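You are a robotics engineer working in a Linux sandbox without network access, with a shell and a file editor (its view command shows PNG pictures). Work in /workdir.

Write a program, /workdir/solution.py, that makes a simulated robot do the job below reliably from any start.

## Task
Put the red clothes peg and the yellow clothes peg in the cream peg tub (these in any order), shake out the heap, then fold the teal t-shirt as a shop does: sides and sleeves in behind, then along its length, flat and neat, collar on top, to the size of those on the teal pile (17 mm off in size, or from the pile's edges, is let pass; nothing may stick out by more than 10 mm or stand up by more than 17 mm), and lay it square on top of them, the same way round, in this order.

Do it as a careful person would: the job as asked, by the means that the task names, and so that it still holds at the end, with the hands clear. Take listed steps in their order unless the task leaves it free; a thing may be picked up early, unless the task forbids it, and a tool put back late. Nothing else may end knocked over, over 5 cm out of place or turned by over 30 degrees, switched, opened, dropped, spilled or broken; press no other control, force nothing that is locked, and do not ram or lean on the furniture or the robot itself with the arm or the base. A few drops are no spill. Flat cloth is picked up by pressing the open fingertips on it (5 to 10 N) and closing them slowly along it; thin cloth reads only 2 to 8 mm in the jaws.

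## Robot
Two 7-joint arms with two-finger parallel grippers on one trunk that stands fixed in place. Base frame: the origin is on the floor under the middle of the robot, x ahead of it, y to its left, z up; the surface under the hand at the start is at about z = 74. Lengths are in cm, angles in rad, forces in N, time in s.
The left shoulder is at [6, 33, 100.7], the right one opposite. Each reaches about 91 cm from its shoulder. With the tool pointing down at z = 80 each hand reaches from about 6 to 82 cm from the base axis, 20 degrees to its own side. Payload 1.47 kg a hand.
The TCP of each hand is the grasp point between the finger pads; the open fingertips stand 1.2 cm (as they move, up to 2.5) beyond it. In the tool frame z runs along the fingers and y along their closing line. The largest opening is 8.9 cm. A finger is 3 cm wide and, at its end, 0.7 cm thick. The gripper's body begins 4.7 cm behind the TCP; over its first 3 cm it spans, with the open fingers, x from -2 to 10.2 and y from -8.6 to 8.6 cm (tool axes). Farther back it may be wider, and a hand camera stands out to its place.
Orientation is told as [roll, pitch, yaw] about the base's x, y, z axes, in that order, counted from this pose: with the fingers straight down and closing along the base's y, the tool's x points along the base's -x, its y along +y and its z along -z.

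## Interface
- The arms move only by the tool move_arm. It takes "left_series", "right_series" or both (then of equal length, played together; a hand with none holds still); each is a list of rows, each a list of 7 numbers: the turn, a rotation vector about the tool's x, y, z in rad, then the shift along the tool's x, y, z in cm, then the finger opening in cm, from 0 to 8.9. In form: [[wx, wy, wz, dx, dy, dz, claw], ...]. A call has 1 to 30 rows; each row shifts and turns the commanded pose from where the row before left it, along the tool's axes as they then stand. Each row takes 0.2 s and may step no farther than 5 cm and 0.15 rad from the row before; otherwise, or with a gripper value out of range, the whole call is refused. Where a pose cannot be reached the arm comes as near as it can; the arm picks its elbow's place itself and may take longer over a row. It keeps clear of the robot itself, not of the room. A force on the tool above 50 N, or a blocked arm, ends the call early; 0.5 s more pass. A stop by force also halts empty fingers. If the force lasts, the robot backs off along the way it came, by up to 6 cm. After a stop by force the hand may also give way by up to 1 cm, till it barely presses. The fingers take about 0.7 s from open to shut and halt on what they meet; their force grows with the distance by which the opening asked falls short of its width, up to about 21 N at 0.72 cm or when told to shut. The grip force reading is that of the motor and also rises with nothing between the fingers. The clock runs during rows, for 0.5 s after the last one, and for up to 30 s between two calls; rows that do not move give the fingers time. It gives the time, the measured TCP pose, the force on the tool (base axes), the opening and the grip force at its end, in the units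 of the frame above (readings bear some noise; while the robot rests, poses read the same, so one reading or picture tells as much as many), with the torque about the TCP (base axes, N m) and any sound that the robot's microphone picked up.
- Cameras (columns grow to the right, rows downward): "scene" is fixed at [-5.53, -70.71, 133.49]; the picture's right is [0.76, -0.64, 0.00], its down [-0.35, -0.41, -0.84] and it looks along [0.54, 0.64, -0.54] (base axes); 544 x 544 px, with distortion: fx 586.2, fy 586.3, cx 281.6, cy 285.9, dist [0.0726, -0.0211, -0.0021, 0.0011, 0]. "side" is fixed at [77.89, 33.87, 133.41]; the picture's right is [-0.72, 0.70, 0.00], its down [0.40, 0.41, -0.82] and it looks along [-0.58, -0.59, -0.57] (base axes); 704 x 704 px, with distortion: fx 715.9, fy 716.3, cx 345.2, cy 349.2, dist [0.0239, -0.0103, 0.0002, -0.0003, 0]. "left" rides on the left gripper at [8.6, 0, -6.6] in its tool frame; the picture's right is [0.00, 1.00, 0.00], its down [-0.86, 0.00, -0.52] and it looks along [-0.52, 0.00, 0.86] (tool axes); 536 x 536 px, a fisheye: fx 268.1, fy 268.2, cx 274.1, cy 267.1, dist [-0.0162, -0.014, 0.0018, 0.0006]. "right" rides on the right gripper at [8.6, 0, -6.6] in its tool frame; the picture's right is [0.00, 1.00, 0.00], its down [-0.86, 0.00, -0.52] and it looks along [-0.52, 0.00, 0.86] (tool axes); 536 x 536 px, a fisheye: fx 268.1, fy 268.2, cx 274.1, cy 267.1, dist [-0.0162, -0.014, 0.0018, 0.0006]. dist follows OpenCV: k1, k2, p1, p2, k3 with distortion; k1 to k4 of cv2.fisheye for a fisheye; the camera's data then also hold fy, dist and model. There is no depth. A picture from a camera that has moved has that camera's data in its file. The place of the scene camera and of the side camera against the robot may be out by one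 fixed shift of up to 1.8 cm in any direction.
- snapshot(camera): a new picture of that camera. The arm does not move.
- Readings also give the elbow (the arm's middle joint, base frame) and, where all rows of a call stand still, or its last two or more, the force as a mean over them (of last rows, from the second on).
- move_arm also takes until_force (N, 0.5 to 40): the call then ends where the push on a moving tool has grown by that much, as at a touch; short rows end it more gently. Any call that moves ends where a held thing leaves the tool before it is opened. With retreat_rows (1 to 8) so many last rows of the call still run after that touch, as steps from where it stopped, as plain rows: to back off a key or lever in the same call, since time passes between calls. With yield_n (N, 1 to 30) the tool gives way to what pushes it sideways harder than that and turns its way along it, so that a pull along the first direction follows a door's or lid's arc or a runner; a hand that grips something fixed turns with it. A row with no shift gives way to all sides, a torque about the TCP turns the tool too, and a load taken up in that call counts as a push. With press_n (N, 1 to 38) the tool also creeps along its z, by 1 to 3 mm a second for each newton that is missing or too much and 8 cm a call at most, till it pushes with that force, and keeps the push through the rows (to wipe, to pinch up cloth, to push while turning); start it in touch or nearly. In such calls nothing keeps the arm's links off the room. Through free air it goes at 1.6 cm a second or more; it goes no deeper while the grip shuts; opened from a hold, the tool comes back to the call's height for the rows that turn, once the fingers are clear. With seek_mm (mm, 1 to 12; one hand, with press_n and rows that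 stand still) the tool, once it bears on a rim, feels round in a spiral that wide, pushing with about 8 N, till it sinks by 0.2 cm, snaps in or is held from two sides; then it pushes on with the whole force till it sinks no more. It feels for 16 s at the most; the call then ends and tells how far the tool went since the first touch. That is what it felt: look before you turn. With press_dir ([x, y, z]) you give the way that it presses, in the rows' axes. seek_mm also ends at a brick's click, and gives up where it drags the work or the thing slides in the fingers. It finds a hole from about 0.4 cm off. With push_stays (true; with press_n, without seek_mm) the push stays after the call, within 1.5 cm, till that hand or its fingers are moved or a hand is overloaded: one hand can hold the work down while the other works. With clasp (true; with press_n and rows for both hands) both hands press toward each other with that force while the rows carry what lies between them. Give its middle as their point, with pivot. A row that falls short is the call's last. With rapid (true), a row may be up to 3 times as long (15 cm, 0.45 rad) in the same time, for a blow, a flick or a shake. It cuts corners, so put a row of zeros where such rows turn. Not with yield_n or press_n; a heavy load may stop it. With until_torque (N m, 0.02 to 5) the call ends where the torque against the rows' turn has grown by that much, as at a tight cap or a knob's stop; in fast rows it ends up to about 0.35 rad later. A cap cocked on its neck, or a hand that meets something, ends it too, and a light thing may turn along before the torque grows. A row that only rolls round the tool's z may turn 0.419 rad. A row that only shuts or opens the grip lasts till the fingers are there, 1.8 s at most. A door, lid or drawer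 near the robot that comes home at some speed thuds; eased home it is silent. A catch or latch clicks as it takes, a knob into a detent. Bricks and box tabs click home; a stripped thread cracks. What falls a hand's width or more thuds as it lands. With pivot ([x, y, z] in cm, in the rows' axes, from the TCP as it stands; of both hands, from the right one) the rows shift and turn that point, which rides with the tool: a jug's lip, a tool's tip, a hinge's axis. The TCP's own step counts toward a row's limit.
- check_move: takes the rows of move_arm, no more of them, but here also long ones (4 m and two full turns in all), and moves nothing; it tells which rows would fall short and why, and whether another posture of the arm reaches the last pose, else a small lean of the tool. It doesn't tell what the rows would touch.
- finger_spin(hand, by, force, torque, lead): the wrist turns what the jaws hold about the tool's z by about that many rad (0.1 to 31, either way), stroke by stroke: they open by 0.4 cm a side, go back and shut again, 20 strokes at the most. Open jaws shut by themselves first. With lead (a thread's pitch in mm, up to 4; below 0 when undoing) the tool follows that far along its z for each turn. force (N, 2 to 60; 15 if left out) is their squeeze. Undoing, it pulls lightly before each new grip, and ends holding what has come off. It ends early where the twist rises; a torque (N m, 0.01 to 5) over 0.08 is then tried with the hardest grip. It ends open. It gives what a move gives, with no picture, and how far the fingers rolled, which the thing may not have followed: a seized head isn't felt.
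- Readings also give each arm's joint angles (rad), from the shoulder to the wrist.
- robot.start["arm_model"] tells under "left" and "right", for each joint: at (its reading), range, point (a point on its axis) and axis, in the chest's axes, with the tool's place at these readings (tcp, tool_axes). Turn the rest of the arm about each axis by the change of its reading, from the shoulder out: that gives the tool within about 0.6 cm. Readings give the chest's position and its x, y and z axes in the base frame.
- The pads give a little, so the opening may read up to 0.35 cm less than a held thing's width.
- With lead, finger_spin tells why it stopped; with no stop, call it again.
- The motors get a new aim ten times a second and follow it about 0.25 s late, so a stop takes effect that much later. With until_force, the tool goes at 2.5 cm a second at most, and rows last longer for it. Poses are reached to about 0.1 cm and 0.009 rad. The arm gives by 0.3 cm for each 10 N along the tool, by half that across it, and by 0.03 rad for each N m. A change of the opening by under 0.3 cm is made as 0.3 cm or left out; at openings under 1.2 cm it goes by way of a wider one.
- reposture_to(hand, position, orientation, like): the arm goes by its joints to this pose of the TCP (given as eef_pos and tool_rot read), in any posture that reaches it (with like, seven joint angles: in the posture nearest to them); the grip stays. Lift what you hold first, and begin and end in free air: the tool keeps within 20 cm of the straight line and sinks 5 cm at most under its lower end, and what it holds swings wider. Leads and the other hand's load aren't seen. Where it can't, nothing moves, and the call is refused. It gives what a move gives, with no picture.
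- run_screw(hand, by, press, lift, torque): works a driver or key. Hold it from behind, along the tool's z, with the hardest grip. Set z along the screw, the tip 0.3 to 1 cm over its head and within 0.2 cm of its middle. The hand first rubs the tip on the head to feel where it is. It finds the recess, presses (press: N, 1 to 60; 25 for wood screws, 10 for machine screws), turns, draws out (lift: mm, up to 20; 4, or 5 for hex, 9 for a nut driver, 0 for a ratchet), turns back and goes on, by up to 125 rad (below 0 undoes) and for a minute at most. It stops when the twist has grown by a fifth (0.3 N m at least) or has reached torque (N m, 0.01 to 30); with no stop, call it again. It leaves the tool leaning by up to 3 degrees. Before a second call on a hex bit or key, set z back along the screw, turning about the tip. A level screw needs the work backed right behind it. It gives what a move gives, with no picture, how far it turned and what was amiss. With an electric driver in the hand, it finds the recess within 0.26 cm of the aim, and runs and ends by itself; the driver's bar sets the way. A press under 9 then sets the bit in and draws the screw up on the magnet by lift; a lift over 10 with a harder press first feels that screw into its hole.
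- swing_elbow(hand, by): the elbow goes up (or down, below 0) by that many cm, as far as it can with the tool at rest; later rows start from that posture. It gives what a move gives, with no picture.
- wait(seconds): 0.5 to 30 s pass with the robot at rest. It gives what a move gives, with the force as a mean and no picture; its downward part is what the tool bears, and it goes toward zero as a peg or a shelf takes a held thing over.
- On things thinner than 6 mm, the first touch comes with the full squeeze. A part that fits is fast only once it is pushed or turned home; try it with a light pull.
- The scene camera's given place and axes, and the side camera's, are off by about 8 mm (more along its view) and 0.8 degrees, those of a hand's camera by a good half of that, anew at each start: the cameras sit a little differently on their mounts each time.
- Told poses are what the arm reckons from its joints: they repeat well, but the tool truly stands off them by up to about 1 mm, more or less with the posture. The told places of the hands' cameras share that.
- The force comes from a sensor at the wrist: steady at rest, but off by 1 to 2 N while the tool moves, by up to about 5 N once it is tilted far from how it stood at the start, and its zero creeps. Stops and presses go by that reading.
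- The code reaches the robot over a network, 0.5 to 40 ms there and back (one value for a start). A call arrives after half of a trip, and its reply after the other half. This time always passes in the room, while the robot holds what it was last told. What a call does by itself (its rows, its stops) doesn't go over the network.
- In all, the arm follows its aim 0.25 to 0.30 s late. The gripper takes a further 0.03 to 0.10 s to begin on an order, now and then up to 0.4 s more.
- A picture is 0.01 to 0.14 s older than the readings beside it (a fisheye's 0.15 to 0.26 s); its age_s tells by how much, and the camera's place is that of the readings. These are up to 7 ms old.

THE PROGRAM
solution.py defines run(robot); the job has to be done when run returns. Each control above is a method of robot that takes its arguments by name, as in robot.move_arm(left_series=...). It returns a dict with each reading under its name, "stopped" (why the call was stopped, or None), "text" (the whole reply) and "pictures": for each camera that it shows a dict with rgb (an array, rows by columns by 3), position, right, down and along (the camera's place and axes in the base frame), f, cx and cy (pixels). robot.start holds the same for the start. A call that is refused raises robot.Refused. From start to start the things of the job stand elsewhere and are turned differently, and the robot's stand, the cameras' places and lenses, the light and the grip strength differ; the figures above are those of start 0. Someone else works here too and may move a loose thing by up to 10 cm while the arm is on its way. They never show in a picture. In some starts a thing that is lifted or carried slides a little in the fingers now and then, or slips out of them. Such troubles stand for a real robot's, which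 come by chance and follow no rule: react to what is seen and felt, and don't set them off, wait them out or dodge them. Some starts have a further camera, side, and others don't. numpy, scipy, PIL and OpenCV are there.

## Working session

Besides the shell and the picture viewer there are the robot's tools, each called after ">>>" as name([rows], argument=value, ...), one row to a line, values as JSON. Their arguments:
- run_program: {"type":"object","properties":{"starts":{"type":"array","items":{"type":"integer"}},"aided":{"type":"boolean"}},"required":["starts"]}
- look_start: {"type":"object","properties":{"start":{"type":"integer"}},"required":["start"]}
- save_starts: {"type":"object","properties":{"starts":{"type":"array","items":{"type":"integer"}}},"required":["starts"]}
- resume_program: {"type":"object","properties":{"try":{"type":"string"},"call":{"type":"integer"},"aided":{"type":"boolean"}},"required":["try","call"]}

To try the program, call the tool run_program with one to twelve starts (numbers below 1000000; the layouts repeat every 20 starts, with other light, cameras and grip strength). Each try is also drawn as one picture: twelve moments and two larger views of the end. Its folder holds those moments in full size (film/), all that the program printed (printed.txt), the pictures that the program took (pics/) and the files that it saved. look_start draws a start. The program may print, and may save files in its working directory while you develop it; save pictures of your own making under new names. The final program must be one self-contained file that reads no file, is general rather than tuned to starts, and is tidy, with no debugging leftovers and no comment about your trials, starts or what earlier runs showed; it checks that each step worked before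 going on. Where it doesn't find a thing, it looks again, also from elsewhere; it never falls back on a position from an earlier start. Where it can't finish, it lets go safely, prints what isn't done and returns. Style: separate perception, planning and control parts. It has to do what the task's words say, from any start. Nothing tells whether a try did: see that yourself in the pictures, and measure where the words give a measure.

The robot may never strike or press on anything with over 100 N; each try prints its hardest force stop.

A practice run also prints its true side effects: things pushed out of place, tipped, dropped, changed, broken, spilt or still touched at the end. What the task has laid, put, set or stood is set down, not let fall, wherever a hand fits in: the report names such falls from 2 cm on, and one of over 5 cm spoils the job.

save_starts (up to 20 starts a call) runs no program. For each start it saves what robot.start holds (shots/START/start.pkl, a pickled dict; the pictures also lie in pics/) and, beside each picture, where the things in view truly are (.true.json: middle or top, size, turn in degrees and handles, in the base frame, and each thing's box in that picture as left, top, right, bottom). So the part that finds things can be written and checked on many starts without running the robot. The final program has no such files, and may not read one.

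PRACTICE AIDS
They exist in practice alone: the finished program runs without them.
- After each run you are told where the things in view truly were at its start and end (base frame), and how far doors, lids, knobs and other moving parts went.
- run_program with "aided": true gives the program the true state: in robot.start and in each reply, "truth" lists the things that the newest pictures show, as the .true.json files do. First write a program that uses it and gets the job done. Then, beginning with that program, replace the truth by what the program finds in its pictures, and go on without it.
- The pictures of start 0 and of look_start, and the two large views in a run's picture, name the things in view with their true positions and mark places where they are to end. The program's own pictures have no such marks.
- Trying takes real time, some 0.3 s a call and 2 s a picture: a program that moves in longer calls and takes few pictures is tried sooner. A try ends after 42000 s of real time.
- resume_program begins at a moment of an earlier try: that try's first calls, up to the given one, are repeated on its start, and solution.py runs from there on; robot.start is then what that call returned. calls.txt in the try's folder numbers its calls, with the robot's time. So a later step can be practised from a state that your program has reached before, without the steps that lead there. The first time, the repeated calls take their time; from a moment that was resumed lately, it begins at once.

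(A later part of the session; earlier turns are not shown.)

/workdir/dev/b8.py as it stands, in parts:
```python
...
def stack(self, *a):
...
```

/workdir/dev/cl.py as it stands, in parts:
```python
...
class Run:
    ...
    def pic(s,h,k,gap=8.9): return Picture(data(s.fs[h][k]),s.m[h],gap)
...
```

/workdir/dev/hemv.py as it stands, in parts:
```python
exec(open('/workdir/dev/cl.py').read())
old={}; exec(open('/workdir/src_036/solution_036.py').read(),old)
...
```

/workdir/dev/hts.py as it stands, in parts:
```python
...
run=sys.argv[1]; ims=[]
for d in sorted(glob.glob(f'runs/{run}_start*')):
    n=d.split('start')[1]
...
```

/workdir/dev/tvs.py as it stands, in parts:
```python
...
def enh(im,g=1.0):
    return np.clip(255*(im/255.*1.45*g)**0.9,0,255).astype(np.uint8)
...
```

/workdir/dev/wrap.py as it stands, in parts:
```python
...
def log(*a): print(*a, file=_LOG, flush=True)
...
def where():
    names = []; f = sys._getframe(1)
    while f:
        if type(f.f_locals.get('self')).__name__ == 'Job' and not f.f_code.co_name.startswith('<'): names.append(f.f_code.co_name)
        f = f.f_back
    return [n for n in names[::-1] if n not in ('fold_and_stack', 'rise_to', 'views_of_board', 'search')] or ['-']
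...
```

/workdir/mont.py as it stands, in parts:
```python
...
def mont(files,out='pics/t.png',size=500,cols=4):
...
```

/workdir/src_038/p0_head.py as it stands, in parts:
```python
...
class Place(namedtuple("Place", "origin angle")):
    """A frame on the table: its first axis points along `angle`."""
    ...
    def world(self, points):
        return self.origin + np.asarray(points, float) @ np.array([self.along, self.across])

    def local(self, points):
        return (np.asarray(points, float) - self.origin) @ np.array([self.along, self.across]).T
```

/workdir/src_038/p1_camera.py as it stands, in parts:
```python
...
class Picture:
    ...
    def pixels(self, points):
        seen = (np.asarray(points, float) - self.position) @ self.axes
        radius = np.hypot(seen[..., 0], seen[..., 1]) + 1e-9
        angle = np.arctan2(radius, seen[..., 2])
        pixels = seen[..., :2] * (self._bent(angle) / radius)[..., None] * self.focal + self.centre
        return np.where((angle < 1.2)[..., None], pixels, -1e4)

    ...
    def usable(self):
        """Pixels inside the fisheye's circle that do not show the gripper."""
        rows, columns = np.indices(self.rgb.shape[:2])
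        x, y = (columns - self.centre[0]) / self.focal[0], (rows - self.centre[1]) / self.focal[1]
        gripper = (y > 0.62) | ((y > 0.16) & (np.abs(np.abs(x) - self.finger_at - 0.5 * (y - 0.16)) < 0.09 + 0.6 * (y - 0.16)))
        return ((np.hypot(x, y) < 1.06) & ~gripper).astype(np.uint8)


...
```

>>> run_program(starts=[200,202,204,205,207,215,217,219,203,212,201,209], aided=true)

```text
start 200: the program ran to its end; ended at 273 s after 163 calls; force stops 0; side effects: none; picture: runs/038_start200/film.png
truly, at the start (base frame, cm): red clothes peg middle [39.1, -31.4, 75.6], turned -86.0 degrees; peg tub top [50.6, -34.5, 75.2], turned -90.0 degrees; yellow clothes peg middle [39.1, -36.9, 75.6], turned -86.0 degrees; teal t-shirt middle [44.9, 0.3, 77.0], its own corners (two of the hem, then the upper outer ends) [[37.8, -0.5, 74.2], [43.3, 0.1, 74.1], [48.5, -9.9, 74.1], [38.9, 7.8, 74.1]], the middle of its top edge [53.5, -2.4, 74.4], 20% lying open; folded teal t-shirt middle [43.0, -52.6, 77.9], turned -89.0 degrees; plywood shirt board middle [43.6, -45.9, 74.4], turned -90.0 degrees; folded teal t-shirt middle [44.1, -52.2, 75.8], turned -92.0 degrees; cream peg tub middle [50.6, -34.5, 76.8], turned -90.0 degrees
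truly, at the end (base frame, cm): red clothes peg middle [50.6, -33.0, 76.0], turned -90.0 degrees; peg tub top [50.6, -34.9, 75.2], turned -91.0 degrees; yellow clothes peg middle [50.7, -36.3, 76.0], turned -90.0 degrees; teal t-shirt middle [42.0, -52.4, 80.0], its own corners (two of the hem, then the upper outer ends) [[51.6, -49.3, 79.5], [50.5, -55.9, 79.9], [46.0, -56.0, 79.9], [43.4, -48.7, 79.9]], the middle of its top edge [53.3, -52.0, 79.1], 28% lying open; folded teal t-shirt middle [42.9, -53.0, 77.9], turned -90.0 degrees; folded teal t-shirt middle [43.9, -52.6, 75.8], turned -92.0 degrees; plywood shirt board middle [43.5, -46.3, 74.4], turned -91.0 degrees; cream peg tub middle [50.6, -34.9, 76.8], turned -91.0 degrees

start 202: the program ran to its end; ended at 750 s after 403 calls; force stops 0; side effects: none; picture: runs/038_start202/film.png
truly, at the start (base frame, cm): red clothes peg middle [36.0, -35.6, 75.6], turned -85.0 degrees; peg tub top [47.5, -38.5, 75.2], turned -89.0 degrees; yellow clothes peg middle [36.1, -41.1, 75.6], turned -85.0 degrees; teal t-shirt middle [44.9, -4.7, 77.0], its own corners (two of the hem, then the upper outer ends) [[37.8, -5.5, 74.2], [43.3, -4.9, 74.1], [48.5, -14.9, 74.1], [38.9, 2.8, 74.1]], the middle of its top edge [53.5, -7.4, 74.4], 20% lying open; folded teal t-shirt middle [40.2, -56.8, 77.9], turned -88.0 degrees; cream peg tub middle [47.5, -38.5, 76.8], turned -89.0 degrees; folded teal t-shirt middle [41.2, -56.3, 75.8], turned -91.0 degrees; plywood shirt board middle [40.6, -50.1, 74.4], turned -89.0 degrees
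truly, at the end (base frame, cm): red clothes peg middle [47.7, -37.1, 76.0], turned -90.0 degrees; peg tub top [47.6, -38.9, 75.2], turned -90.0 degrees; yellow clothes peg middle [47.9, -40.5, 76.0], turned -87.0 degrees; teal t-shirt middle [39.6, -57.0, 80.0], its own corners (two of the hem, then the upper outer ends) [[49.1, -52.6, 79.6], [47.4, -59.9, 80.0], [42.7, -61.6, 79.9], [43.1, -54.7, 79.7]], the middle of its top edge [51.1, -57.3, 79.1], 28% lying open; folded teal t-shirt middle [40.4, -56.9, 77.9], turned -90.0 degrees; folded teal t-shirt middle [41.3, -56.7, 75.8], turned -91.0 degrees; plywood shirt board middle [40.7, -50.5, 74.4], turned -90.0 degrees; cream peg tub middle [47.6, -38.9, 76.8], turned -90.0 degrees; pink washing tub middle [67.0, 27.5, 77.5], turned -1.0 degrees

start 204: the program ran to its end; ended at 295 s after 171 calls; force stops 0; side effects: none; picture: runs/038_start204/film.png
truly, at the start (base frame, cm): red clothes peg middle [38.2, -33.7, 75.6], turned -88.0 degrees; peg tub top [49.6, -37.1, 75.2], turned -92.0 degrees; yellow clothes peg middle [38.0, -39.1, 75.6], turned -88.0 degrees; teal t-shirt middle [44.9, 0.3, 77.0], its own corners (two of the hem, then the upper outer ends) [[37.8, -0.5, 74.2], [43.3, 0.1, 74.1], [48.5, -9.9, 74.1], [38.9, 7.8, 74.1]], the middle of its top edge [53.5, -2.4, 74.4], 20% lying open; folded teal t-shirt middle [41.3, -55.0, 77.9], turned -91.0 degrees; folded teal t-shirt middle [42.3, -54.8, 75.8], turned -94.0 degrees; plywood shirt board middle [42.1, -48.3, 74.4], turned -92.0 degrees; cream peg tub middle [49.6, -37.1, 76.8], turned -92.0 degrees
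truly, at the end (base frame, cm): red clothes peg middle [49.8, -35.9, 76.0], turned -94.0 degrees; peg tub top [49.5, -37.5, 75.2], turned -93.0 degrees; yellow clothes peg middle [49.3, -39.1, 76.0], turned -92.0 degrees; teal t-shirt middle [39.8, -55.0, 80.0], its own corners (two of the hem, then the upper outer ends) [[48.9, -51.9, 79.5], [47.2, -58.8, 79.8], [42.2, -60.3, 79.9], [40.3, -57.4, 80.5]], the middle of its top edge [51.9, -54.6, 79.1], 29% lying open; folded teal t-shirt middle [41.0, -55.2, 77.9], turned -92.0 degrees; folded teal t-shirt middle [41.9, -55.2, 75.8], turned -95.0 degrees; plywood shirt board middle [41.8, -48.6, 74.4], turned -93.0 degrees; cream peg tub middle [49.5, -37.5, 76.8], turned -93.0 degrees

start 205: the program ran to its end; ended at 732 s after 378 calls; force stops 0; side effects: none; picture: runs/038_start205/film.png
truly, at the start (base frame, cm): red clothes peg middle [35.3, -33.8, 75.6], turned -80.0 degrees; peg tub top [47.1, -35.6, 75.2], turned -84.0 degrees; yellow clothes peg middle [35.9, -39.3, 75.6], turned -80.0 degrees; teal t-shirt middle [44.9, 0.3, 77.0], its own corners (two of the hem, then the upper outer ends) [[37.8, -0.5, 74.2], [43.3, 0.1, 74.1], [48.5, -9.9, 74.1], [38.9, 7.8, 74.1]], the middle of its top edge [53.5, -2.4, 74.4], 20% lying open; folded teal t-shirt middle [41.4, -54.4, 77.9], turned -83.0 degrees; folded teal t-shirt middle [42.6, -53.5, 75.8], turned -86.0 degrees; cream peg tub middle [47.1, -35.6, 76.8], turned -84.0 degrees; plywood shirt board middle [41.3, -47.8, 74.4], turned -84.0 degrees
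truly, at the end (base frame, cm): red clothes peg middle [47.1, -34.1, 76.0], turned -83.0 degrees; peg tub top [47.3, -35.9, 75.2], turned -84.0 degrees; yellow clothes peg middle [47.3, -37.4, 76.0], turned -84.0 degrees; teal t-shirt middle [40.5, -54.4, 80.1], its own corners (two of the hem, then the upper outer ends) [[49.2, -50.8, 79.7], [45.5, -60.2, 80.4], [47.0, -61.5, 79.9], [38.4, -54.3, 80.6]], the middle of its top edge [53.1, -53.0, 79.0], 31% lying open; folded teal t-shirt middle [41.6, -54.6, 77.9], turned -84.0 degrees; folded teal t-shirt middle [42.8, -53.8, 75.8], turned -86.0 degrees; plywood shirt board middle [41.5, -48.0, 74.4], turned -84.0 degrees; cream peg tub middle [47.3, -35.9, 76.8], turned -84.0 degrees

start 207: the program ran to its end; ended at 481 s after 264 calls; force stops 0; side effects: none; picture: runs/038_start207/film.png
truly, at the start (base frame, cm): red clothes peg middle [37.4, -33.7, 75.6], turned -83.0 degrees; peg tub top [49.0, -36.1, 75.2], turned -87.0 degrees; yellow clothes peg middle [37.7, -39.2, 75.6], turned -83.0 degrees; teal t-shirt middle [44.9, 0.3, 77.0], its own corners (two of the hem, then the upper outer ends) [[37.8, -0.5, 74.2], [43.3, 0.1, 74.1], [48.5, -9.9, 74.1], [38.9, 7.8, 74.1]], the middle of its top edge [53.5, -2.4, 74.4], 20% lying open; folded teal t-shirt middle [42.5, -54.7, 77.9], turned -86.0 degrees; folded teal t-shirt middle [43.7, -54.0, 75.8], turned -88.0 degrees; plywood shirt board middle [42.6, -48.0, 74.4], turned -87.0 degrees; cream peg tub middle [49.0, -36.1, 76.8], turned -87.0 degrees
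truly, at the end (base frame, cm): red clothes peg middle [49.4, -34.6, 76.0], turned -89.0 degrees; peg tub top [49.3, -36.5, 75.2], turned -87.0 degrees; yellow clothes peg middle [49.5, -38.0, 76.0], turned -85.0 degrees; teal t-shirt middle [41.6, -54.5, 80.0], its own corners (two of the hem, then the upper outer ends) [[50.6, -50.7, 79.9], [51.3, -56.6, 80.0], [43.7, -57.9, 79.9], [39.4, -52.6, 80.4]], the middle of its top edge [53.0, -54.4, 79.1], 28% lying open; folded teal t-shirt middle [42.8, -55.1, 77.9], turned -86.0 degrees; folded teal t-shirt middle [44.0, -54.4, 75.8], turned -88.0 degrees; plywood shirt board middle [42.9, -48.4, 74.4], turned -87.0 degrees; cream peg tub middle [49.3, -36.5, 76.8], turned -87.0 degrees; pink washing tub middle [62.9, 34.1, 77.5], turned 9.0 degrees

start 215: the program ran to its end; ended at 296 s after 172 calls; force stops 0; side effects: none; picture: runs/038_start215/film.png
truly, at the start (base frame, cm): red clothes peg middle [34.7, -35.4, 75.6], turned -76.0 degrees; peg tub top [46.6, -36.5, 75.2], turned -80.0 degrees; yellow clothes peg middle [35.7, -40.9, 75.6], turned -76.0 degrees; teal t-shirt middle [44.9, 0.3, 77.0], its own corners (two of the hem, then the upper outer ends) [[37.8, -0.5, 74.2], [43.3, 0.1, 74.1], [48.5, -9.9, 74.1], [38.9, 7.8, 74.1]], the middle of its top edge [53.5, -2.4, 74.4], 20% lying open; folded teal t-shirt middle [42.2, -55.6, 77.9], turned -79.0 degrees; plywood shirt board middle [41.6, -49.0, 74.4], turned -80.0 degrees; folded teal t-shirt middle [43.3, -54.4, 75.8], turned -82.0 degrees; cream peg tub middle [46.6, -36.5, 76.8], turned -80.0 degrees
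truly, at the end (base frame, cm): red clothes peg middle [46.7, -35.0, 76.0], turned -80.0 degrees; peg tub top [46.8, -36.6, 75.2], turned -80.0 degrees; yellow clothes peg middle [47.1, -38.2, 76.0], turned -81.0 degrees; teal t-shirt middle [41.8, -55.6, 80.0], its own corners (two of the hem, then the upper outer ends) [[50.1, -51.2, 80.0], [50.3, -56.9, 80.0], [44.1, -59.6, 80.1], [42.8, -50.8, 79.9]], the middle of its top edge [52.8, -52.5, 79.2], 29% lying open; folded teal t-shirt middle [42.5, -55.9, 77.9], turned -79.0 degrees; folded teal t-shirt middle [43.6, -54.6, 75.8], turned -81.0 degrees; plywood shirt board middle [41.9, -49.2, 74.4], turned -80.0 degrees; cream peg tub middle [46.8, -36.6, 76.8], turned -80.0 degrees

start 217: the program ran to its end; ended at 260 s after 154 calls; force stops 0; side effects: none; picture: runs/038_start217/film.png
truly, at the start (base frame, cm): red clothes peg middle [34.6, -39.5, 75.6], turned -82.0 degrees; peg tub top [46.3, -41.8, 75.2], turned -86.0 degrees; yellow clothes peg middle [34.9, -45.0, 75.6], turned -82.0 degrees; teal t-shirt middle [44.9, -4.7, 77.0], its own corners (two of the hem, then the upper outer ends) [[37.8, -5.5, 74.2], [43.3, -4.9, 74.1], [48.5, -14.9, 74.1], [38.9, 2.8, 74.1]], the middle of its top edge [53.5, -7.4, 74.4], 20% lying open; cream peg tub middle [46.3, -41.8, 76.8], turned -86.0 degrees; folded teal t-shirt middle [40.0, -60.4, 77.9], turned -85.0 degrees; plywood shirt board middle [40.0, -53.7, 74.4], turned -86.0 degrees; folded teal t-shirt middle [41.2, -59.6, 75.8], turned -88.0 degrees
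truly, at the end (base frame, cm): red clothes peg middle [46.3, -40.2, 76.0], turned -84.0 degrees; peg tub top [46.3, -42.1, 75.2], turned -86.0 degrees; yellow clothes peg middle [46.7, -43.4, 76.0], turned -85.0 degrees; teal t-shirt middle [39.3, -60.3, 80.0], its own corners (two of the hem, then the upper outer ends) [[47.5, -57.6, 80.0], [47.8, -63.3, 79.8], [42.8, -62.1, 79.5], [40.5, -55.9, 80.1]], the middle of its top edge [50.1, -58.8, 79.1], 28% lying open; folded teal t-shirt middle [40.1, -60.7, 77.9], turned -85.0 degrees; folded teal t-shirt middle [41.3, -59.9, 75.8], turned -88.0 degrees; plywood shirt board middle [40.1, -54.0, 74.4], turned -86.0 degrees; cream peg tub middle [46.3, -42.1, 76.8], turned -86.0 degrees; pink washing tub middle [59.0, 32.3, 77.5], turned -3.0 degrees

start 219: the program ran to its end; ended at 278 s after 158 calls; force stops 0; side effects: none; picture: runs/038_start219/film.png
truly, at the start (base frame, cm): red clothes peg middle [36.7, -34.2, 75.6], turned -83.0 degrees; peg tub top [48.3, -36.6, 75.2], turned -87.0 degrees; yellow clothes peg middle [36.9, -39.7, 75.6], turned -83.0 degrees; teal t-shirt middle [44.9, 0.3, 77.0], its own corners (two of the hem, then the upper outer ends) [[37.8, -0.5, 74.2], [43.3, 0.1, 74.1], [48.5, -9.9, 74.1], [38.9, 7.8, 74.1]], the middle of its top edge [53.5, -2.4, 74.4], 20% lying open; folded teal t-shirt middle [41.6, -55.1, 77.9], turned -86.0 degrees; folded teal t-shirt middle [42.8, -54.5, 75.8], turned -89.0 degrees; plywood shirt board middle [41.8, -48.4, 74.4], turned -87.0 degrees; cream peg tub middle [48.3, -36.6, 76.8], turned -87.0 degrees
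truly, at the end (base frame, cm): red clothes peg middle [48.4, -35.5, 76.0], turned -89.0 degrees; peg tub top [48.2, -37.3, 75.2], turned -89.0 degrees; yellow clothes peg middle [48.3, -38.8, 76.0], turned -88.0 degrees; teal t-shirt middle [40.3, -55.7, 80.0], its own corners (two of the hem, then the upper outer ends) [[49.1, -52.6, 80.3], [49.2, -58.7, 80.1], [44.8, -61.0, 79.9], [44.4, -53.9, 79.5]], the middle of its top edge [51.0, -55.5, 79.1], 28% lying open; folded teal t-shirt middle [41.1, -55.6, 77.9], turned -88.0 degrees; folded teal t-shirt middle [42.1, -55.1, 75.8], turned -90.0 degrees; plywood shirt board middle [41.4, -48.9, 74.4], turned -89.0 degrees; cream peg tub middle [48.2, -37.3, 76.8], turned -89.0 degrees

start 203: the program ran to its end; ended at 345 s after 194 calls; force stops 0; side effects: none; picture: runs/038_start203/film.png
truly, at the start (base frame, cm): red clothes peg middle [44.7, -38.7, 75.6], turned 154.0 degrees; peg tub top [55.5, -43.3, 75.2], turned -91.0 degrees; yellow clothes peg middle [44.0, -45.5, 75.6], turned -87.0 degrees; teal t-shirt middle [48.1, -7.3, 77.0], its own corners (two of the hem, then the upper outer ends) [[55.2, -6.5, 74.2], [49.7, -7.1, 74.1], [44.5, 2.9, 74.1], [54.1, -14.8, 74.1]], the middle of its top edge [39.5, -4.6, 74.4], 20% lying open; folded teal t-shirt middle [47.6, -61.3, 77.9], turned -90.0 degrees; plywood shirt board middle [48.3, -54.6, 74.4], turned -91.0 degrees; folded teal t-shirt middle [48.6, -61.0, 75.8], turned -93.0 degrees; cream peg tub middle [55.5, -43.3, 76.8], turned -91.0 degrees
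truly, at the end (base frame, cm): red clothes peg middle [55.7, -41.7, 76.0], turned 89.0 degrees; peg tub top [55.6, -43.6, 75.2], turned -91.0 degrees; yellow clothes peg middle [55.7, -45.0, 76.0], turned -92.0 degrees; teal t-shirt middle [46.8, -61.2, 80.0], its own corners (two of the hem, then the upper outer ends) [[56.0, -58.3, 79.6], [55.1, -63.2, 80.0], [50.7, -63.7, 79.8], [49.1, -65.2, 80.9]], the middle of its top edge [58.4, -61.5, 79.1], 28% lying open; folded teal t-shirt middle [47.7, -61.6, 77.9], turned -90.0 degrees; folded teal t-shirt middle [48.7, -61.3, 75.8], turned -93.0 degrees; plywood shirt board middle [48.3, -54.9, 74.4], turned -91.0 degrees; cream peg tub middle [55.6, -43.6, 76.8], turned -91.0 degrees; pink washing tub middle [59.5, 29.5, 77.5], turned 14.0 degrees

start 212: the program ran to its end; ended at 368 s after 206 calls; force stops 0; side effects: none; picture: runs/038_start212/film.png
truly, at the start (base frame, cm): red clothes peg middle [42.2, -37.5, 75.6], turned -86.0 degrees; peg tub top [53.7, -40.5, 75.2], turned -90.0 degrees; yellow clothes peg middle [39.8, -42.5, 75.6], turned -92.0 degrees; teal t-shirt middle [48.1, -7.2, 77.0], its own corners (two of the hem, then the upper outer ends) [[55.2, -6.5, 74.2], [49.7, -7.1, 74.1], [44.5, 2.9, 74.1], [54.1, -14.8, 74.1]], the middle of its top edge [39.5, -4.6, 74.4], 20% lying open; folded teal t-shirt middle [46.2, -58.7, 77.9], turned -89.0 degrees; plywood shirt board middle [46.7, -52.0, 74.4], turned -90.0 degrees; folded teal t-shirt middle [47.2, -58.3, 75.8], turned -91.0 degrees; cream peg tub middle [53.7, -40.5, 76.8], turned -90.0 degrees
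truly, at the end (base frame, cm): red clothes peg middle [53.8, -39.4, 76.0], turned -91.0 degrees; peg tub top [53.5, -41.1, 75.2], turned -92.0 degrees; yellow clothes peg middle [53.7, -42.8, 76.0], turned -91.0 degrees; teal t-shirt middle [44.5, -58.6, 80.0], its own corners (two of the hem, then the upper outer ends) [[53.1, -55.7, 79.8], [53.3, -63.0, 79.6], [47.9, -60.0, 79.5], [44.1, -63.0, 80.4]], the middle of its top edge [56.7, -58.9, 79.1], 29% lying open; folded teal t-shirt middle [45.4, -59.0, 77.9], turned -91.0 degrees; folded teal t-shirt middle [46.4, -58.8, 75.8], turned -93.0 degrees; plywood shirt board middle [46.1, -52.3, 74.4], turned -92.0 degrees; cream peg tub middle [53.5, -41.1, 76.8], turned -92.0 degrees

start 201: the program ran to its end; ended at 847 s after 451 calls; force stops 0; side effects: none; picture: runs/038_start201/film.png
truly, at the start (base frame, cm): red clothes peg middle [38.3, -33.5, 75.6], turned -95.0 degrees; peg tub top [49.2, -38.2, 75.2], turned -99.0 degrees; yellow clothes peg middle [35.2, -39.7, 75.6], turned -104.0 degrees; teal t-shirt middle [44.9, 0.3, 77.0], its own corners (two of the hem, then the upper outer ends) [[37.8, -0.5, 74.2], [43.3, 0.1, 74.1], [48.5, -9.9, 74.1], [38.9, 7.8, 74.1]], the middle of its top edge [53.5, -2.4, 74.4], 20% lying open; folded teal t-shirt middle [39.1, -55.0, 77.9], turned -97.0 degrees; cream peg tub middle [49.2, -38.2, 76.8], turned -99.0 degrees; folded teal t-shirt middle [40.1, -55.4, 75.8], turned -100.0 degrees; plywood shirt board middle [40.6, -48.5, 74.4], turned -99.0 degrees; pink washing tub middle [60.5, 33.7, 77.5], turned 17.0 degrees
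truly, at the end (base frame, cm): red clothes peg middle [49.9, -36.1, 76.0], turned -98.0 degrees; peg tub top [49.2, -38.0, 75.2], turned -99.0 degrees; yellow clothes peg middle [49.4, -39.5, 76.0], turned -94.0 degrees; teal t-shirt middle [38.1, -54.6, 80.1], its own corners (two of the hem, then the upper outer ends) [[47.1, -53.3, 80.0], [45.6, -58.5, 79.9], [41.3, -59.5, 79.9], [41.6, -51.9, 80.0]], the middle of its top edge [49.5, -56.1, 79.1], 28% lying open; folded teal t-shirt middle [39.0, -54.9, 77.9], turned -97.0 degrees; folded teal t-shirt middle [40.0, -55.3, 75.8], turned -100.0 degrees; plywood shirt board middle [40.5, -48.4, 74.4], turned -99.0 degrees; cream peg tub middle [49.2, -38.0, 76.8], turned -99.0 degrees; pink washing tub middle [60.5, 33.7, 77.5], turned 17.0 degrees

start 209: the program ran to its end; ended at 468 s after 248 calls; force stops 0; side effects: none; picture: runs/038_start209/film.png
truly, at the start (base frame, cm): red clothes peg middle [37.0, -30.7, 75.6], turned -85.0 degrees; peg tub top [48.5, -33.5, 75.2], turned -89.0 degrees; yellow clothes peg middle [37.1, -36.2, 75.6], turned -85.0 degrees; teal t-shirt middle [43.1, -2.2, 77.0], its own corners (two of the hem, then the upper outer ends) [[50.2, -1.5, 74.2], [44.7, -2.1, 74.1], [39.5, 7.9, 74.1], [49.1, -9.8, 74.1]], the middle of its top edge [34.5, 0.4, 74.4], 20% lying open; folded teal t-shirt middle [41.3, -51.8, 77.9], turned -88.0 degrees; folded teal t-shirt middle [42.3, -51.3, 75.8], turned -90.0 degrees; plywood shirt board middle [41.7, -45.1, 74.4], turned -89.0 degrees; cream peg tub middle [48.5, -33.5, 76.8], turned -89.0 degrees
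truly, at the end (base frame, cm): red clothes peg middle [48.6, -32.1, 76.0], turned -89.0 degrees; peg tub top [48.6, -33.8, 75.2], turned -90.0 degrees; yellow clothes peg middle [48.6, -35.3, 76.0], turned -89.0 degrees; teal t-shirt middle [40.0, -51.1, 80.1], its own corners (two of the hem, then the upper outer ends) [[47.2, -45.7, 79.8], [48.9, -55.3, 79.8], [42.6, -54.7, 79.7], [42.0, -45.2, 80.4]], the middle of its top edge [51.5, -49.7, 79.1], 27% lying open; folded teal t-shirt middle [41.1, -52.1, 77.9], turned -88.0 degrees; folded teal t-shirt middle [42.1, -51.6, 75.8], turned -91.0 degrees; plywood shirt board middle [41.6, -45.4, 74.4], turned -90.0 degrees; cream peg tub middle [48.6, -33.8, 76.8], turned -90.0 degrees
```

```bash
cd /workdir; ls runs/038_start200 | head -8; ls runs/038_start200/pics | wc -l; for d in runs/038_start*; do echo "== ${d: -3} $(cat $d/printed.txt | head -2) $(tail -1 $d/log.txt)"; grep -E "snap right.*trace_pile.*top_z|MAIN DONE|EXTRA|> overhang|Mishap|packet_is_neat" $d/log.txt | sed -E "s/.*snap right ([a-z_\/]*).*'top_z': ([0-9.]*).*/z\2/; s/ +> overhang ([0-9]\.[0-9][0-9]).*/o\1/; s/ +> packet_is_neat/neat/; s/ +!! Mishap \('([^']*)'.*'([a-z_]*)'\]/[\1@\2]/; s/AFTER EXTRA.*//" | uniq | tr '\n' ' '; echo; done
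```

```text
calls.txt
film
film.png
log.txt
o057_shake_out.jpg
o059_shake_out.jpg
o061_shake_out.jpg
o063_shake_out.jpg
104
== 200  END 2668
   > overhang -0.004153371375426929 neat True z77.8 z81.9 o0.83 z82.0 o0.55 MAIN DONE True EXTRA between pats z81.9 o0.75  
== 201  END 7431
neat False [the shirt did not fold in half neatly@fold] neat False [the shirt did not fold in half neatly@fold] [the grip was lost or the way was blocked@shake_out]    > overhang -0.1581625005383671 neat True z77.6 z81.8 o1.07 z82.1 o0.56 MAIN DONE True EXTRA between pats z81.7 o0.80  
== 202  END 6053
o0.02 neat True z77.6 z81.8 o1.37 z82.3 o1.20 z82.3 o1.37 MAIN DONE False [the hem did not come down flat@turn_round] o0.14 neat True z77.4 z81.9 o0.86 z82.1 o0.57 MAIN DONE True EXTRA same pats z81.9 o0.76  
== 203  END 3477
o0.01 neat True z77.7 z81.9 o0.61 MAIN DONE True EXTRA between pats z81.8 o0.52  
== 204  END 2885
o0.56 neat True z77.5 z81.7 o1.32 z81.7 o1.14 z81.7 o1.14 MAIN DONE True EXTRA between pats z81.6 o1.25  
== 205  END 6426
neat False [the shirt did not fold in half neatly@fold] [the grip was lost or the way was blocked@shake_out] o0.46 neat True z78.0 z82.1 o1.42 z82.2 o1.26 z82.1 o1.27 MAIN DONE True EXTRA same pats z82.0 o1.34  
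== 207  END 4273
[a side did not fold in straight@fold] o0.04 neat True z77.8 z82.0 o1.00 z82.2 o0.64 MAIN DONE True EXTRA between pats z81.8 o0.96  
== 209  END 4502
[the grip was lost or the way was blocked@shake_out] o0.48 neat True z77.6 z82.0 o0.94 z82.2 o0.87 z82.3 o0.97 MAIN DONE True EXTRA same pats z82.0 o0.97  
== 212  END 3506
o0.19 neat True z77.1 z81.5 o0.94 z82.1 o0.90 z82.1 o1.00 MAIN DONE True EXTRA same pats z81.5 o1.19  
== 215  END 2875
o0.59 neat True z77.8 z81.6 o1.32 z81.7 o1.32 z81.8 o1.32 MAIN DONE True EXTRA same pats z81.5 o1.30  
== 217  END 2630
   > overhang -0.15024388822020818 neat True z77.7 z81.9 o0.76 MAIN DONE True EXTRA between pats z81.7 o0.75  
== 219  END 2709
o0.19 neat True z77.6 z81.8 o0.77 MAIN DONE True EXTRA same pats z81.7 o1.01  
```

```bash
cd /workdir && mkdir -p keep/038 && for d in runs/038_start*; do cp $d/log.txt keep/038/${d: -3}.txt; done; cat > dev/end8.py <<'EOF'
"""end8.py run: the stack at MAIN DONE, in the true frame of the pile's top shirt"""
exec(open('/workdir/dev/cl.py').read())
import re
run=sys.argv[1]; ims=[]
for d in sorted(glob.glob(f'runs/{run}_start*')):
    L=open(d+'/log.txt').read().split('\n'); done=[k for k,l in enumerate(L) if l.startswith('MAIN DONE')]
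    for k in done:
        n=[int(l.split()[0][1:]) for l in L[:k] if 'snap right' in l][-2:]
        (P0,p0),(P1,p1)=[pic(f'{d}/v{i:03d}_right.pkl') for i in n]
        T=p1['truth']; ps=sorted([t for t in T if t['name']=='folded teal t-shirt'],key=lambda t:-t['centre'][2]); sh=[t for t in T if t['name']=='teal t-shirt'][0]
        top=Place(np.array(ps[0]['centre'][:2]),np.radians(ps[0]['yaw']+90))
        q=pk(f'{d}/p{n[1]+1:03d}.pk') if os.path.exists(f'{d}/p{n[1]+1:03d}.pk') else pk(f'{d}/p{n[1]:03d}.pk')
        a,c=top.local(q['outline']).T
        print(d[-3:],L[k][10:],f'near {-a.min()-11.45:.2f} far {a.max()-11.45:.2f} left {c.max()-9.45:.2f} right {-c.min()-9.45:.2f} size {np.ptp(a):.1f}x{np.ptp(c):.1f} top {sh["top_z"]}','neck',top.local(sh['neck'][:2]).round(1),'corners',top.local(np.array(sh['corners'])[:,:2]).round(1).tolist())
        res=.06; u,v=np.meshgrid(np.arange(15,-15,-res),np.arange(15,-15,-res),indexing='ij'); w=top.world(np.stack([u,v],-1))
        I=[enh(cv2.remap(P.rgb,P.pixels(np.dstack([w,np.full_like(u,79.6)])).astype(np.float32),None,cv2.INTER_CUBIC)[...,::-1].copy(),130/np.median(P.rgb[P.usable()>0].max(-1))) for P in (P0,P1)]
        im=np.ascontiguousarray(np.where((u/11.45+v/9.45<0)[...,None],I[0],I[1]))
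        qq=lambda x,y:(int((15-y)/res),int((15-x)/res)); cv2.rectangle(im,qq(11.45,9.45),qq(-11.45,-9.45),(0,0,255),1)
        cv2.putText(im,d[-3:]+L[k][9:],(3,22),0,.8,(0,0,0),2); ims.append(im)
mont(ims,size=380,cols=5)
EOF
timeout 550 python dev/end8.py 038
```

```text
200 True near 0.07 far 0.19 left 0.29 right -0.34 size 23.2x18.8 top 82.0 neck [10.4  0.9] corners [[-10.1, 9.4], [-11.2, -8.2], [9.4, -8.6], [10.0, 8.9]]
201 True near -0.20 far 0.14 left -0.02 right -0.19 size 22.8x18.7 top 82.1 neck [10.5  0.1] corners [[-10.7, -9.3], [9.8, -8.5], [9.7, 8.7], [-10.4, 9.3]]
202 False near 0.01 far 0.89 left -0.06 right -0.14 size 23.8x18.7 top 82.3 neck [11.2 -0.5] corners [[-10.8, 9.3], [-10.8, -9.2], [11.0, -8.8], [10.1, 8.9]]
202 True near -0.14 far 0.04 left -0.04 right -0.36 size 22.8x18.5 top 82.1 neck [10.5 -0.5] corners [[-10.0, 9.6], [-10.8, -9.2], [11.7, -5.3], [10.4, 8.0]]
203 True near -0.10 far 0.20 left 0.33 right -0.33 size 23.0x18.9 top 81.9 neck [10.6  0.1] corners [[-10.7, 9.5], [-10.9, -8.1], [10.5, -7.7], [9.4, 9.8]]
204 True near 0.13 far 0.66 left 0.08 right -0.04 size 23.7x18.9 top 81.7 neck [10.9  1.2] corners [[-11.2, 8.8], [-11.1, -8.9], [10.4, -8.2], [9.9, 8.9]]
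205 True near 0.48 far 1.07 left 0.52 right -0.12 size 24.5x19.3 top 82.1 neck [11.5  0.6] corners [[-10.2, 9.5], [-11.5, -8.5], [10.9, -8.4], [10.5, 8.6]]
207 True near 0.03 far -0.07 left 0.35 right -0.67 size 22.9x18.6 top 82.2 neck [10.2 -0.1] corners [[-10.9, 9.7], [-10.8, -8.8], [10.2, -8.2], [8.8, 9.2]]
209 True near 0.07 far 0.85 left 0.73 right -0.60 size 23.8x19.0 top 82.3 neck [10.4  2.1] corners [[-11.3, 10.0], [-9.4, -8.7], [11.0, -5.6], [9.9, 9.1]]
212 True near -0.36 far 0.76 left 0.41 right -0.21 size 23.3x19.1 top 82.1 neck [11.2  0.3] corners [[-10.7, 9.7], [-10.8, -8.9], [10.9, -8.2], [10.6, 8.1]]
215 True near -0.23 far 1.23 left 0.16 right -0.53 size 23.9x18.5 top 81.8 neck [10.5  1.2] corners [[-10.9, 9.3], [-9.2, -8.8], [11.1, -7.3], [9.7, 8.9]]
217 True near -0.16 far 0.73 left 0.29 right -0.03 size 23.5x19.2 top 81.9 neck [10.2  1. ] corners [[-10.9, 8.9], [-10.6, -8.9], [10.7, -8.3], [9.7, 9.4]]
219 True near 0.12 far -0.19 left 0.39 right 0.36 size 22.8x19.7 top 81.8 neck [ 9.9 -0.3] corners [[-10.8, 9.5], [-10.8, -9.4], [9.5, -9.5], [8.5, 9.9]]
```

View /workdir/pics/t.png

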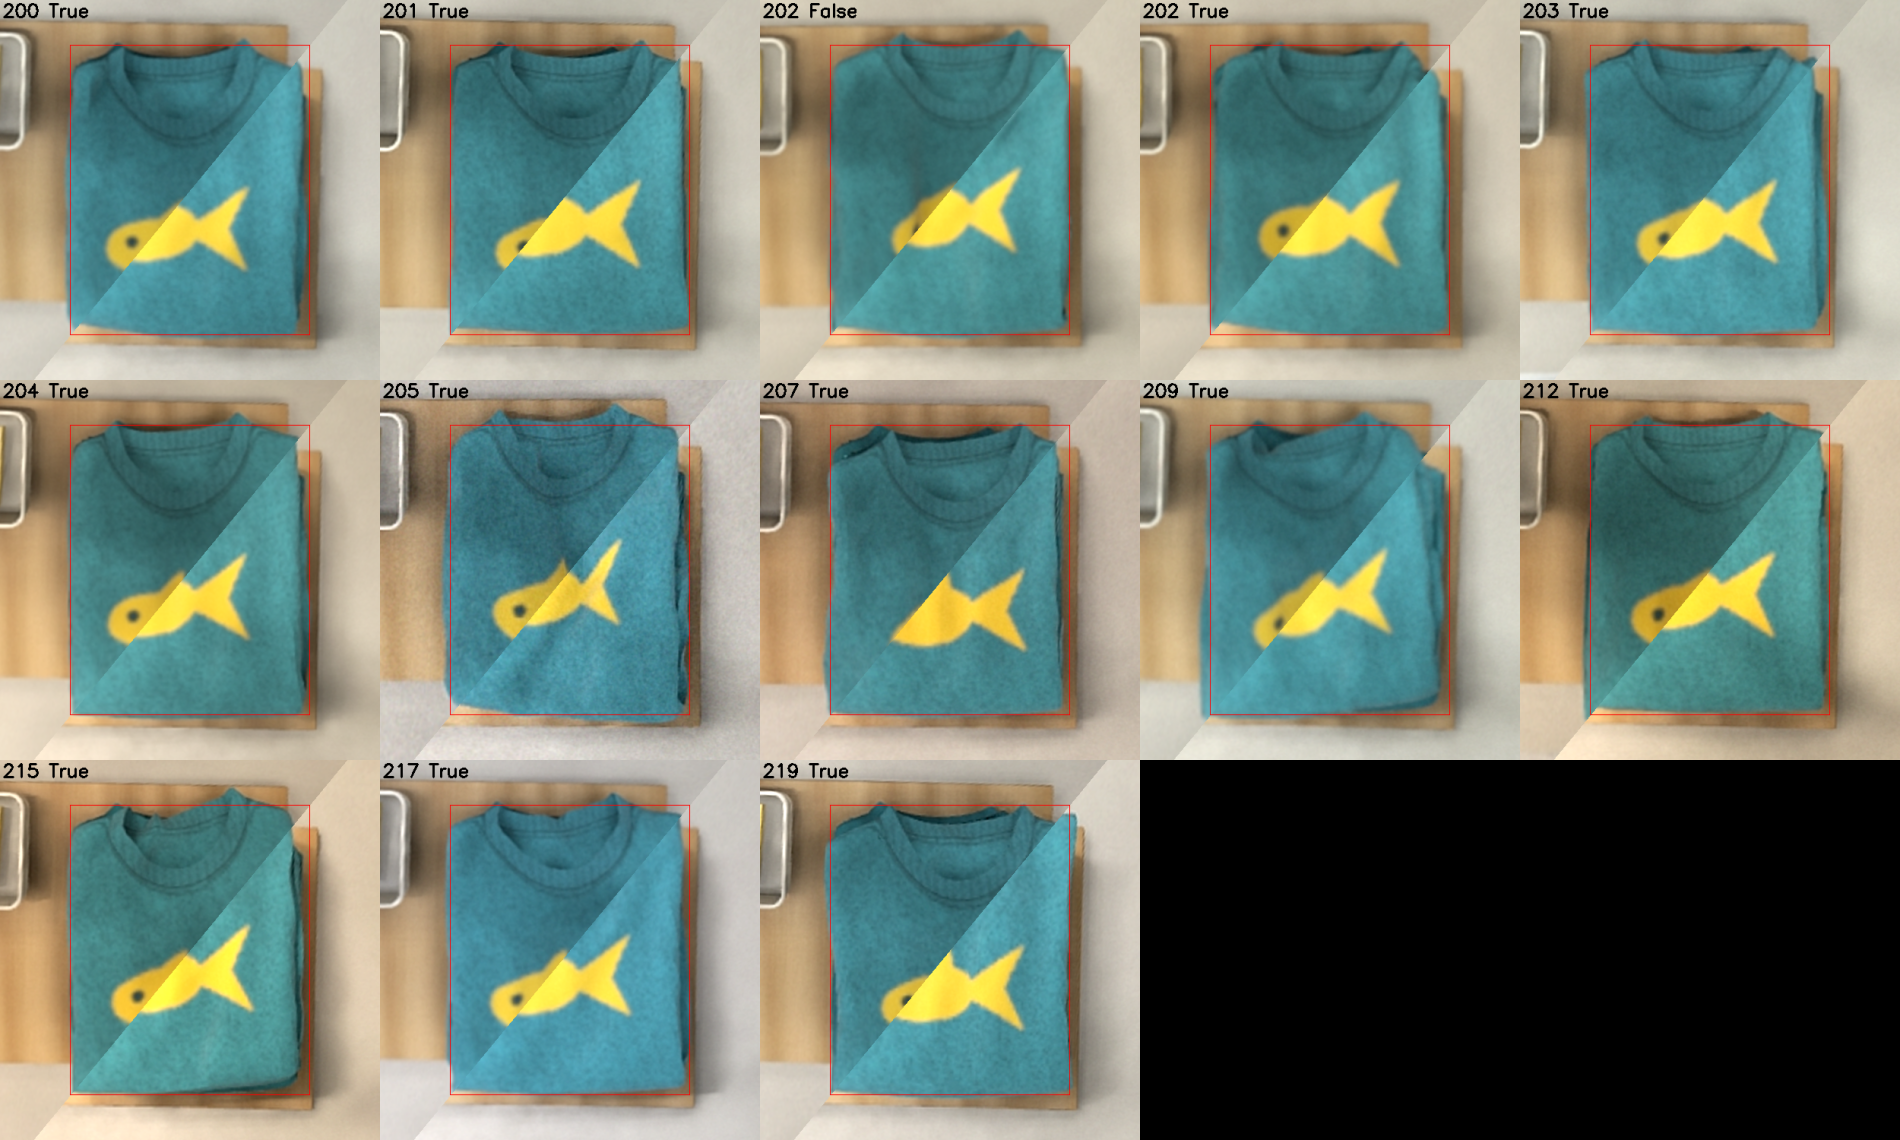

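```bash
cd /workdir && for n in 201 205 207; do echo == $n; grep -E "snap right.*(look_at_shirt)|> lying|Mishap|packet_is_neat|shoulders_smooth|end_pinches|sleeve_pinches|hands_would|packet_frame" runs/038_start$n/log.txt | grep -v "^   > sleeve_p" | sed -E "s/\{'own_corners.*//; s/snap right //; s/array//g; s/np.float64//g; s/\/look_at_shirt//" | cut -c1-210 | awk '/^#/{printf "\n%s", $0; next}{printf " %s", $0}' | sed -E 's/ +/ /g' | cut -c1-330; echo; done
```

```text
== 201

#52 spread_out > lying None > end_pinches (False, [([36.38, 6.93]), ([52.09, -7.16])])
#69 spread_out > lying ('dn', 'hem', 29.7, ([51.3 , -0.45]), 0.01) > hands_would_cross ('HEM', [([ 49.39, -14.12]), ([49.11, 13.18])])
#79 spread_out > lying ('dn', 'FLAT', 30.6, ([68.25, -1.8 ]), 0.009) > shoulders_smooth True
#89 fold_over 
#99 fold_over 
#110 fold_over > packet_frame ((Place(origin=([58.8 , -1.94]), angle=0.01365348044522463), (20.845227216334667)), 'len', ([-10.43, 9.82]), ([-10.13, 11.02]), 'w', ([-9.55, 9.52]), ([-9.53, 9.52])) > packet_is_neat False !! Mishap ('the shirt did not fold in half neatly',) ['fold']
#114 spread_out > lying None > end_pinches (False, [([49.37, 6.13]), ([68.1 , -9.41])])
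#132 spread_out > lying None > end_pinches (np.True_, [([56.25, 6.23]), ([ 26.01, -14.86])])
#149 spread_out > lying ('dn', 'hem', 29.4, ([40.88, 15.3 ]), 1.238) > hands_would_cross ('HEM', [([52.95, 8.95]), ([27.46, 17.77])])
#160 spread_out > lying ('UP', 'hem', 29.1, ([68.85, -3.15]), -0.041) > hands_would_cross ('TURN', [([ 66.25, -16.42]), ([67.35, 10.29])])
#170 turn_round 
#181 spread_out > lying ('dn', 'hem', 29.4, ([68.25, -2.55]), -0.031)
#197 spread_out > lying ('dn', 'hem', 30.8, ([59.17, -1.88]), -0.024) > hands_would_cross ('HEM', [([ 56.78, -16. ]), ([57.47, 12.35])])
#207 spread_out > lying ('dn', 'FLAT', 30.5, ([68.17, -2.47]), 0.075) > shoulders_smooth True
#217 fold_over 
#226 fold_over 
#237 fold_over > packet_frame ((Place(origin=([60.98, -2.9 ]), angle=0.0942388418931639), (21.20548776091067)), 'len', ([-10.6 , 10.81]), ([-10.53, 10.31]), 'w', ([-8.78, 8.72]), ([-8.1 , 8.24])) > packet_is_neat False !! Mishap ('the shirt did not fold in half neatly',) ['fold']
#241 spread_out > lying None > end_pinches (False, [([69.24, 4.7 ]), ([ 52.27, -11.43])])
#257 spread_out > lying None > end_pinches (np.True_, [([28.09, 13.04]), ([ 28.94, -10.65])])
#273 spread_out > lying None > end_pinches (True, [([60.74, -3.56]), ([ 51.96, -19.42])]) !! Mishap ('the grip was lost or the way was blocked',) ['spread_out', 'shake_out']
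#290 spread_out > lying None > end_pinches (False, [([25.6 , 7.58]), ([60.08, -8.89])])
#306 spread_out > lying None > end_pinches (np.True_, [([27.78, 18.1 ]), ([ 51.9 , -11.23])])
#323 spread_out > lying None > end_pinches (True, [([25.11, 19.46]), ([ 27.58, -23.55])])
#339 spread_out > lying None > end_pinches (False, [([56.35, 10.52]), ([ 26.78, -23.82])])
#355 spread_out > lying ('dn', 'hem', 29.2, ([57.9 , -3.15]), -0.072) > hands_would_cross ('HEM', [([ 54.89, -16.36]), ([56.82, 10.35])])
#366 spread_out > lying ('dn', 'FLAT', 28.5, ([69.3, -2.1]), 0.022) > shoulders_smooth True
#376 fold_over 
#386 fold_over 
#397 fold_over > packet_frame ((Place(origin=([60.71, -2.11]), angle=-0.0008095475364919835), (21.825539292833167)), 'len', ([-10.92, 10.83]), ([-10.76, 11.14]), 'w', ([-9., 9.]), ([-8.54, 8.56])) > packet_is_neat True
#411 stack > packet_frame ((Place(origin=([60.81, -2.13]), angle=0.007054060254595651), (21.780672822546425)), 'len', ([-10.97, 10.78]), ([-10.89, 11. ]), 'w', ([-8.95, 8.91]), ([-8.55, 8.53]))

== 205

#50 spread_out > lying None > end_pinches (False, [([36.78, 7.04]), ([51.7 , -7.67])])
#67 spread_out > lying ('UP', 'hem', 31.4, ([54. , -3.38]), -0.076) > hands_would_cross ('TURN', [([ 50.85, -17.7 ]), ([53.06, 11.26])])
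#77 turn_round 
#89 spread_out > lying ('UP', 'FLAT', 31.2, ([69.15, -2.1 ]), -0.023) > hands_would_cross ('TURN', [([ 67.1, -16.5]), ([67.1, 12.3])])
#99 turn_round 
#110 spread_out > lying ('dn', 'FLAT', 30.9, ([68.85, -2.7 ]), -0.0)
#126 spread_out > lying ('dn', 'hem', 31.4, ([59.4 , -4.57]), -0.038) > hands_would_cross ('HEM', [([ 56.8 , -18.97]), ([57.91, 9.98])])
#136 spread_out > lying ('dn', 'FLAT', 30.3, ([68.25, -3.3 ]), 0.012) > shoulders_smooth True
#146 fold_over 
#156 fold_over 
#166 fold_over > packet_frame ((Place(origin=([60.96, -2.64]), angle=0.0495590512894335), (22.257597482138785)), 'len', ([-11.08, 10.25]), ([-10.81, 11.85]), 'w', ([-8.92, 8.99]), ([-8.41, 8.39])) > packet_is_neat False !! Mishap ('the shirt did not fold in half neatly',) ['fold']
#170 spread_out > lying None > end_pinches (False, [([50.46, 4.23]), ([70.89, -9.05])])
#187 spread_out > lying ('UP', 'hem', 28.4, ([26.17, -2.18]), 3.126) > hands_would_cross ('HEM', [([28.43, 10.77]), ([ 28.02, -15.18])])
#197 spread_out > lying None > end_pinches (False, [([46.9 , 18.52]), ([ 67.08, -16.12])])
#213 spread_out > lying None > end_pinches (np.True_, [([40.33, 19.54]), ([57. , -7.11])]) !! Mishap ('the grip was lost or the way was blocked',) ['spread_out', 'shake_out']
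#231 spread_out > lying None > end_pinches (True, [([25.63, 8.93]), ([ 48.5 , -12.92])])
#247 spread_out > lying ('dn', 'hem', 29.4, ([38.25, 15.3 ]), 1.438) > hands_would_cross ('HEM', [([51.34, 11.48]), ([24.62, 15.06])])
#258 spread_out > lying ('dn', 'hem', 29.6, ([68.25, -2.78]), -0.01)
#274 spread_out > lying ('dn', 'hem', 28.1, ([61.05, 2.85]), 0.128) > hands_would_cross ('HEM', [([ 60.66, -10.17]), ([57.37, 15.35])])
#285 spread_out > lying ('dn', 'FLAT', 28.9, ([69.75, -3.6 ]), -0.007) > shoulders_smooth True
#295 fold_over 
#304 fold_over 
#315 fold_over > packet_frame ((Place(origin=([62.22, -2.92]), angle=0.045570419833529385), (21.403815450863767)), 'len', ([-10.25, 10.2 ]), ([-10.72, 11.37]), 'w', ([-9.63, 9.55]), ([-8.56, 9.29])) > packet_is_neat True
#329 stack > packet_frame ((Place(origin=([62.29, -2.96]), angle=0.03873837085674969), (21.56055767418459)), 'len', ([-10.35, 10.36]), ([-10.76, 11.33]), 'w', ([-9.61, 9.55]), ([-8.58, 9.36]))

== 207

#50 spread_out > lying None > end_pinches (False, [([36.37, 6.92]), ([51.68, -7.55])])
#68 spread_out > lying ('dn', 'hem', 30.5, ([50.02, -1.28]), -0.005) > hands_would_cross ('HEM', [([ 47.91, -15.29]), ([48.04, 12.76])])
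#79 spread_out > lying ('dn', 'FLAT', 30.6, ([68.17, -1.5 ]), 0.007) > shoulders_smooth True
#89 fold_over 
#99 fold_over !! Mishap ('a side did not fold in straight',) ['fold']
#103 spread_out > lying None > end_pinches (False, [([67.32, 6.14]), ([26.23, -7.9 ])])
#120 spread_out > lying ('dn', 'hem', 34.3, ([47.92, -4.2 ]), -0.057) > hands_would_cross ('HEM', [([ 44.97, -19.99]), ([46.79, 11.82])])
#130 spread_out > lying ('dn', 'FLAT', 31.4, ([54.08, 19.5 ]), 1.284) > hands_would_cross ('TURN', [([67.23, 13.12]), ([39.66, 21.98])])
#142 turn_round 
#153 spread_out > lying ('dn', 'FLAT', 30.2, ([67.72, -2.47]), 0.033)
#169 spread_out > lying ('dn', 'hem', 31.5, ([59.1, -4.5]), -0.029) > hands_would_cross ('HEM', [([ 56.64, -18.99]), ([57.47, 10.11])])
#179 spread_out > lying ('dn', 'FLAT', 31.2, ([68.02, -1.8 ]), 0.012) > shoulders_smooth True
#189 fold_over 
#199 fold_over 
#210 fold_over > packet_frame ((Place(origin=([59.35, -1.06]), angle=0.020811304137653863), (21.990462456223334)), 'len', ([-11.09, 10.5 ]), ([-11.02, 11.34]), 'w', ([-9.35, 9.26]), ([-9.14, 9.05])) > packet_is_neat True
#224 stack > packet_frame ((Place(origin=([59.35, -0.98]), angle=0.02032367560702042), (21.863769797970438)), 'len', ([-10.95, 10.51]), ([-11.01, 11.21]), 'w', ([-9.27, 9.15]), ([-9.07, 8.98]))
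```

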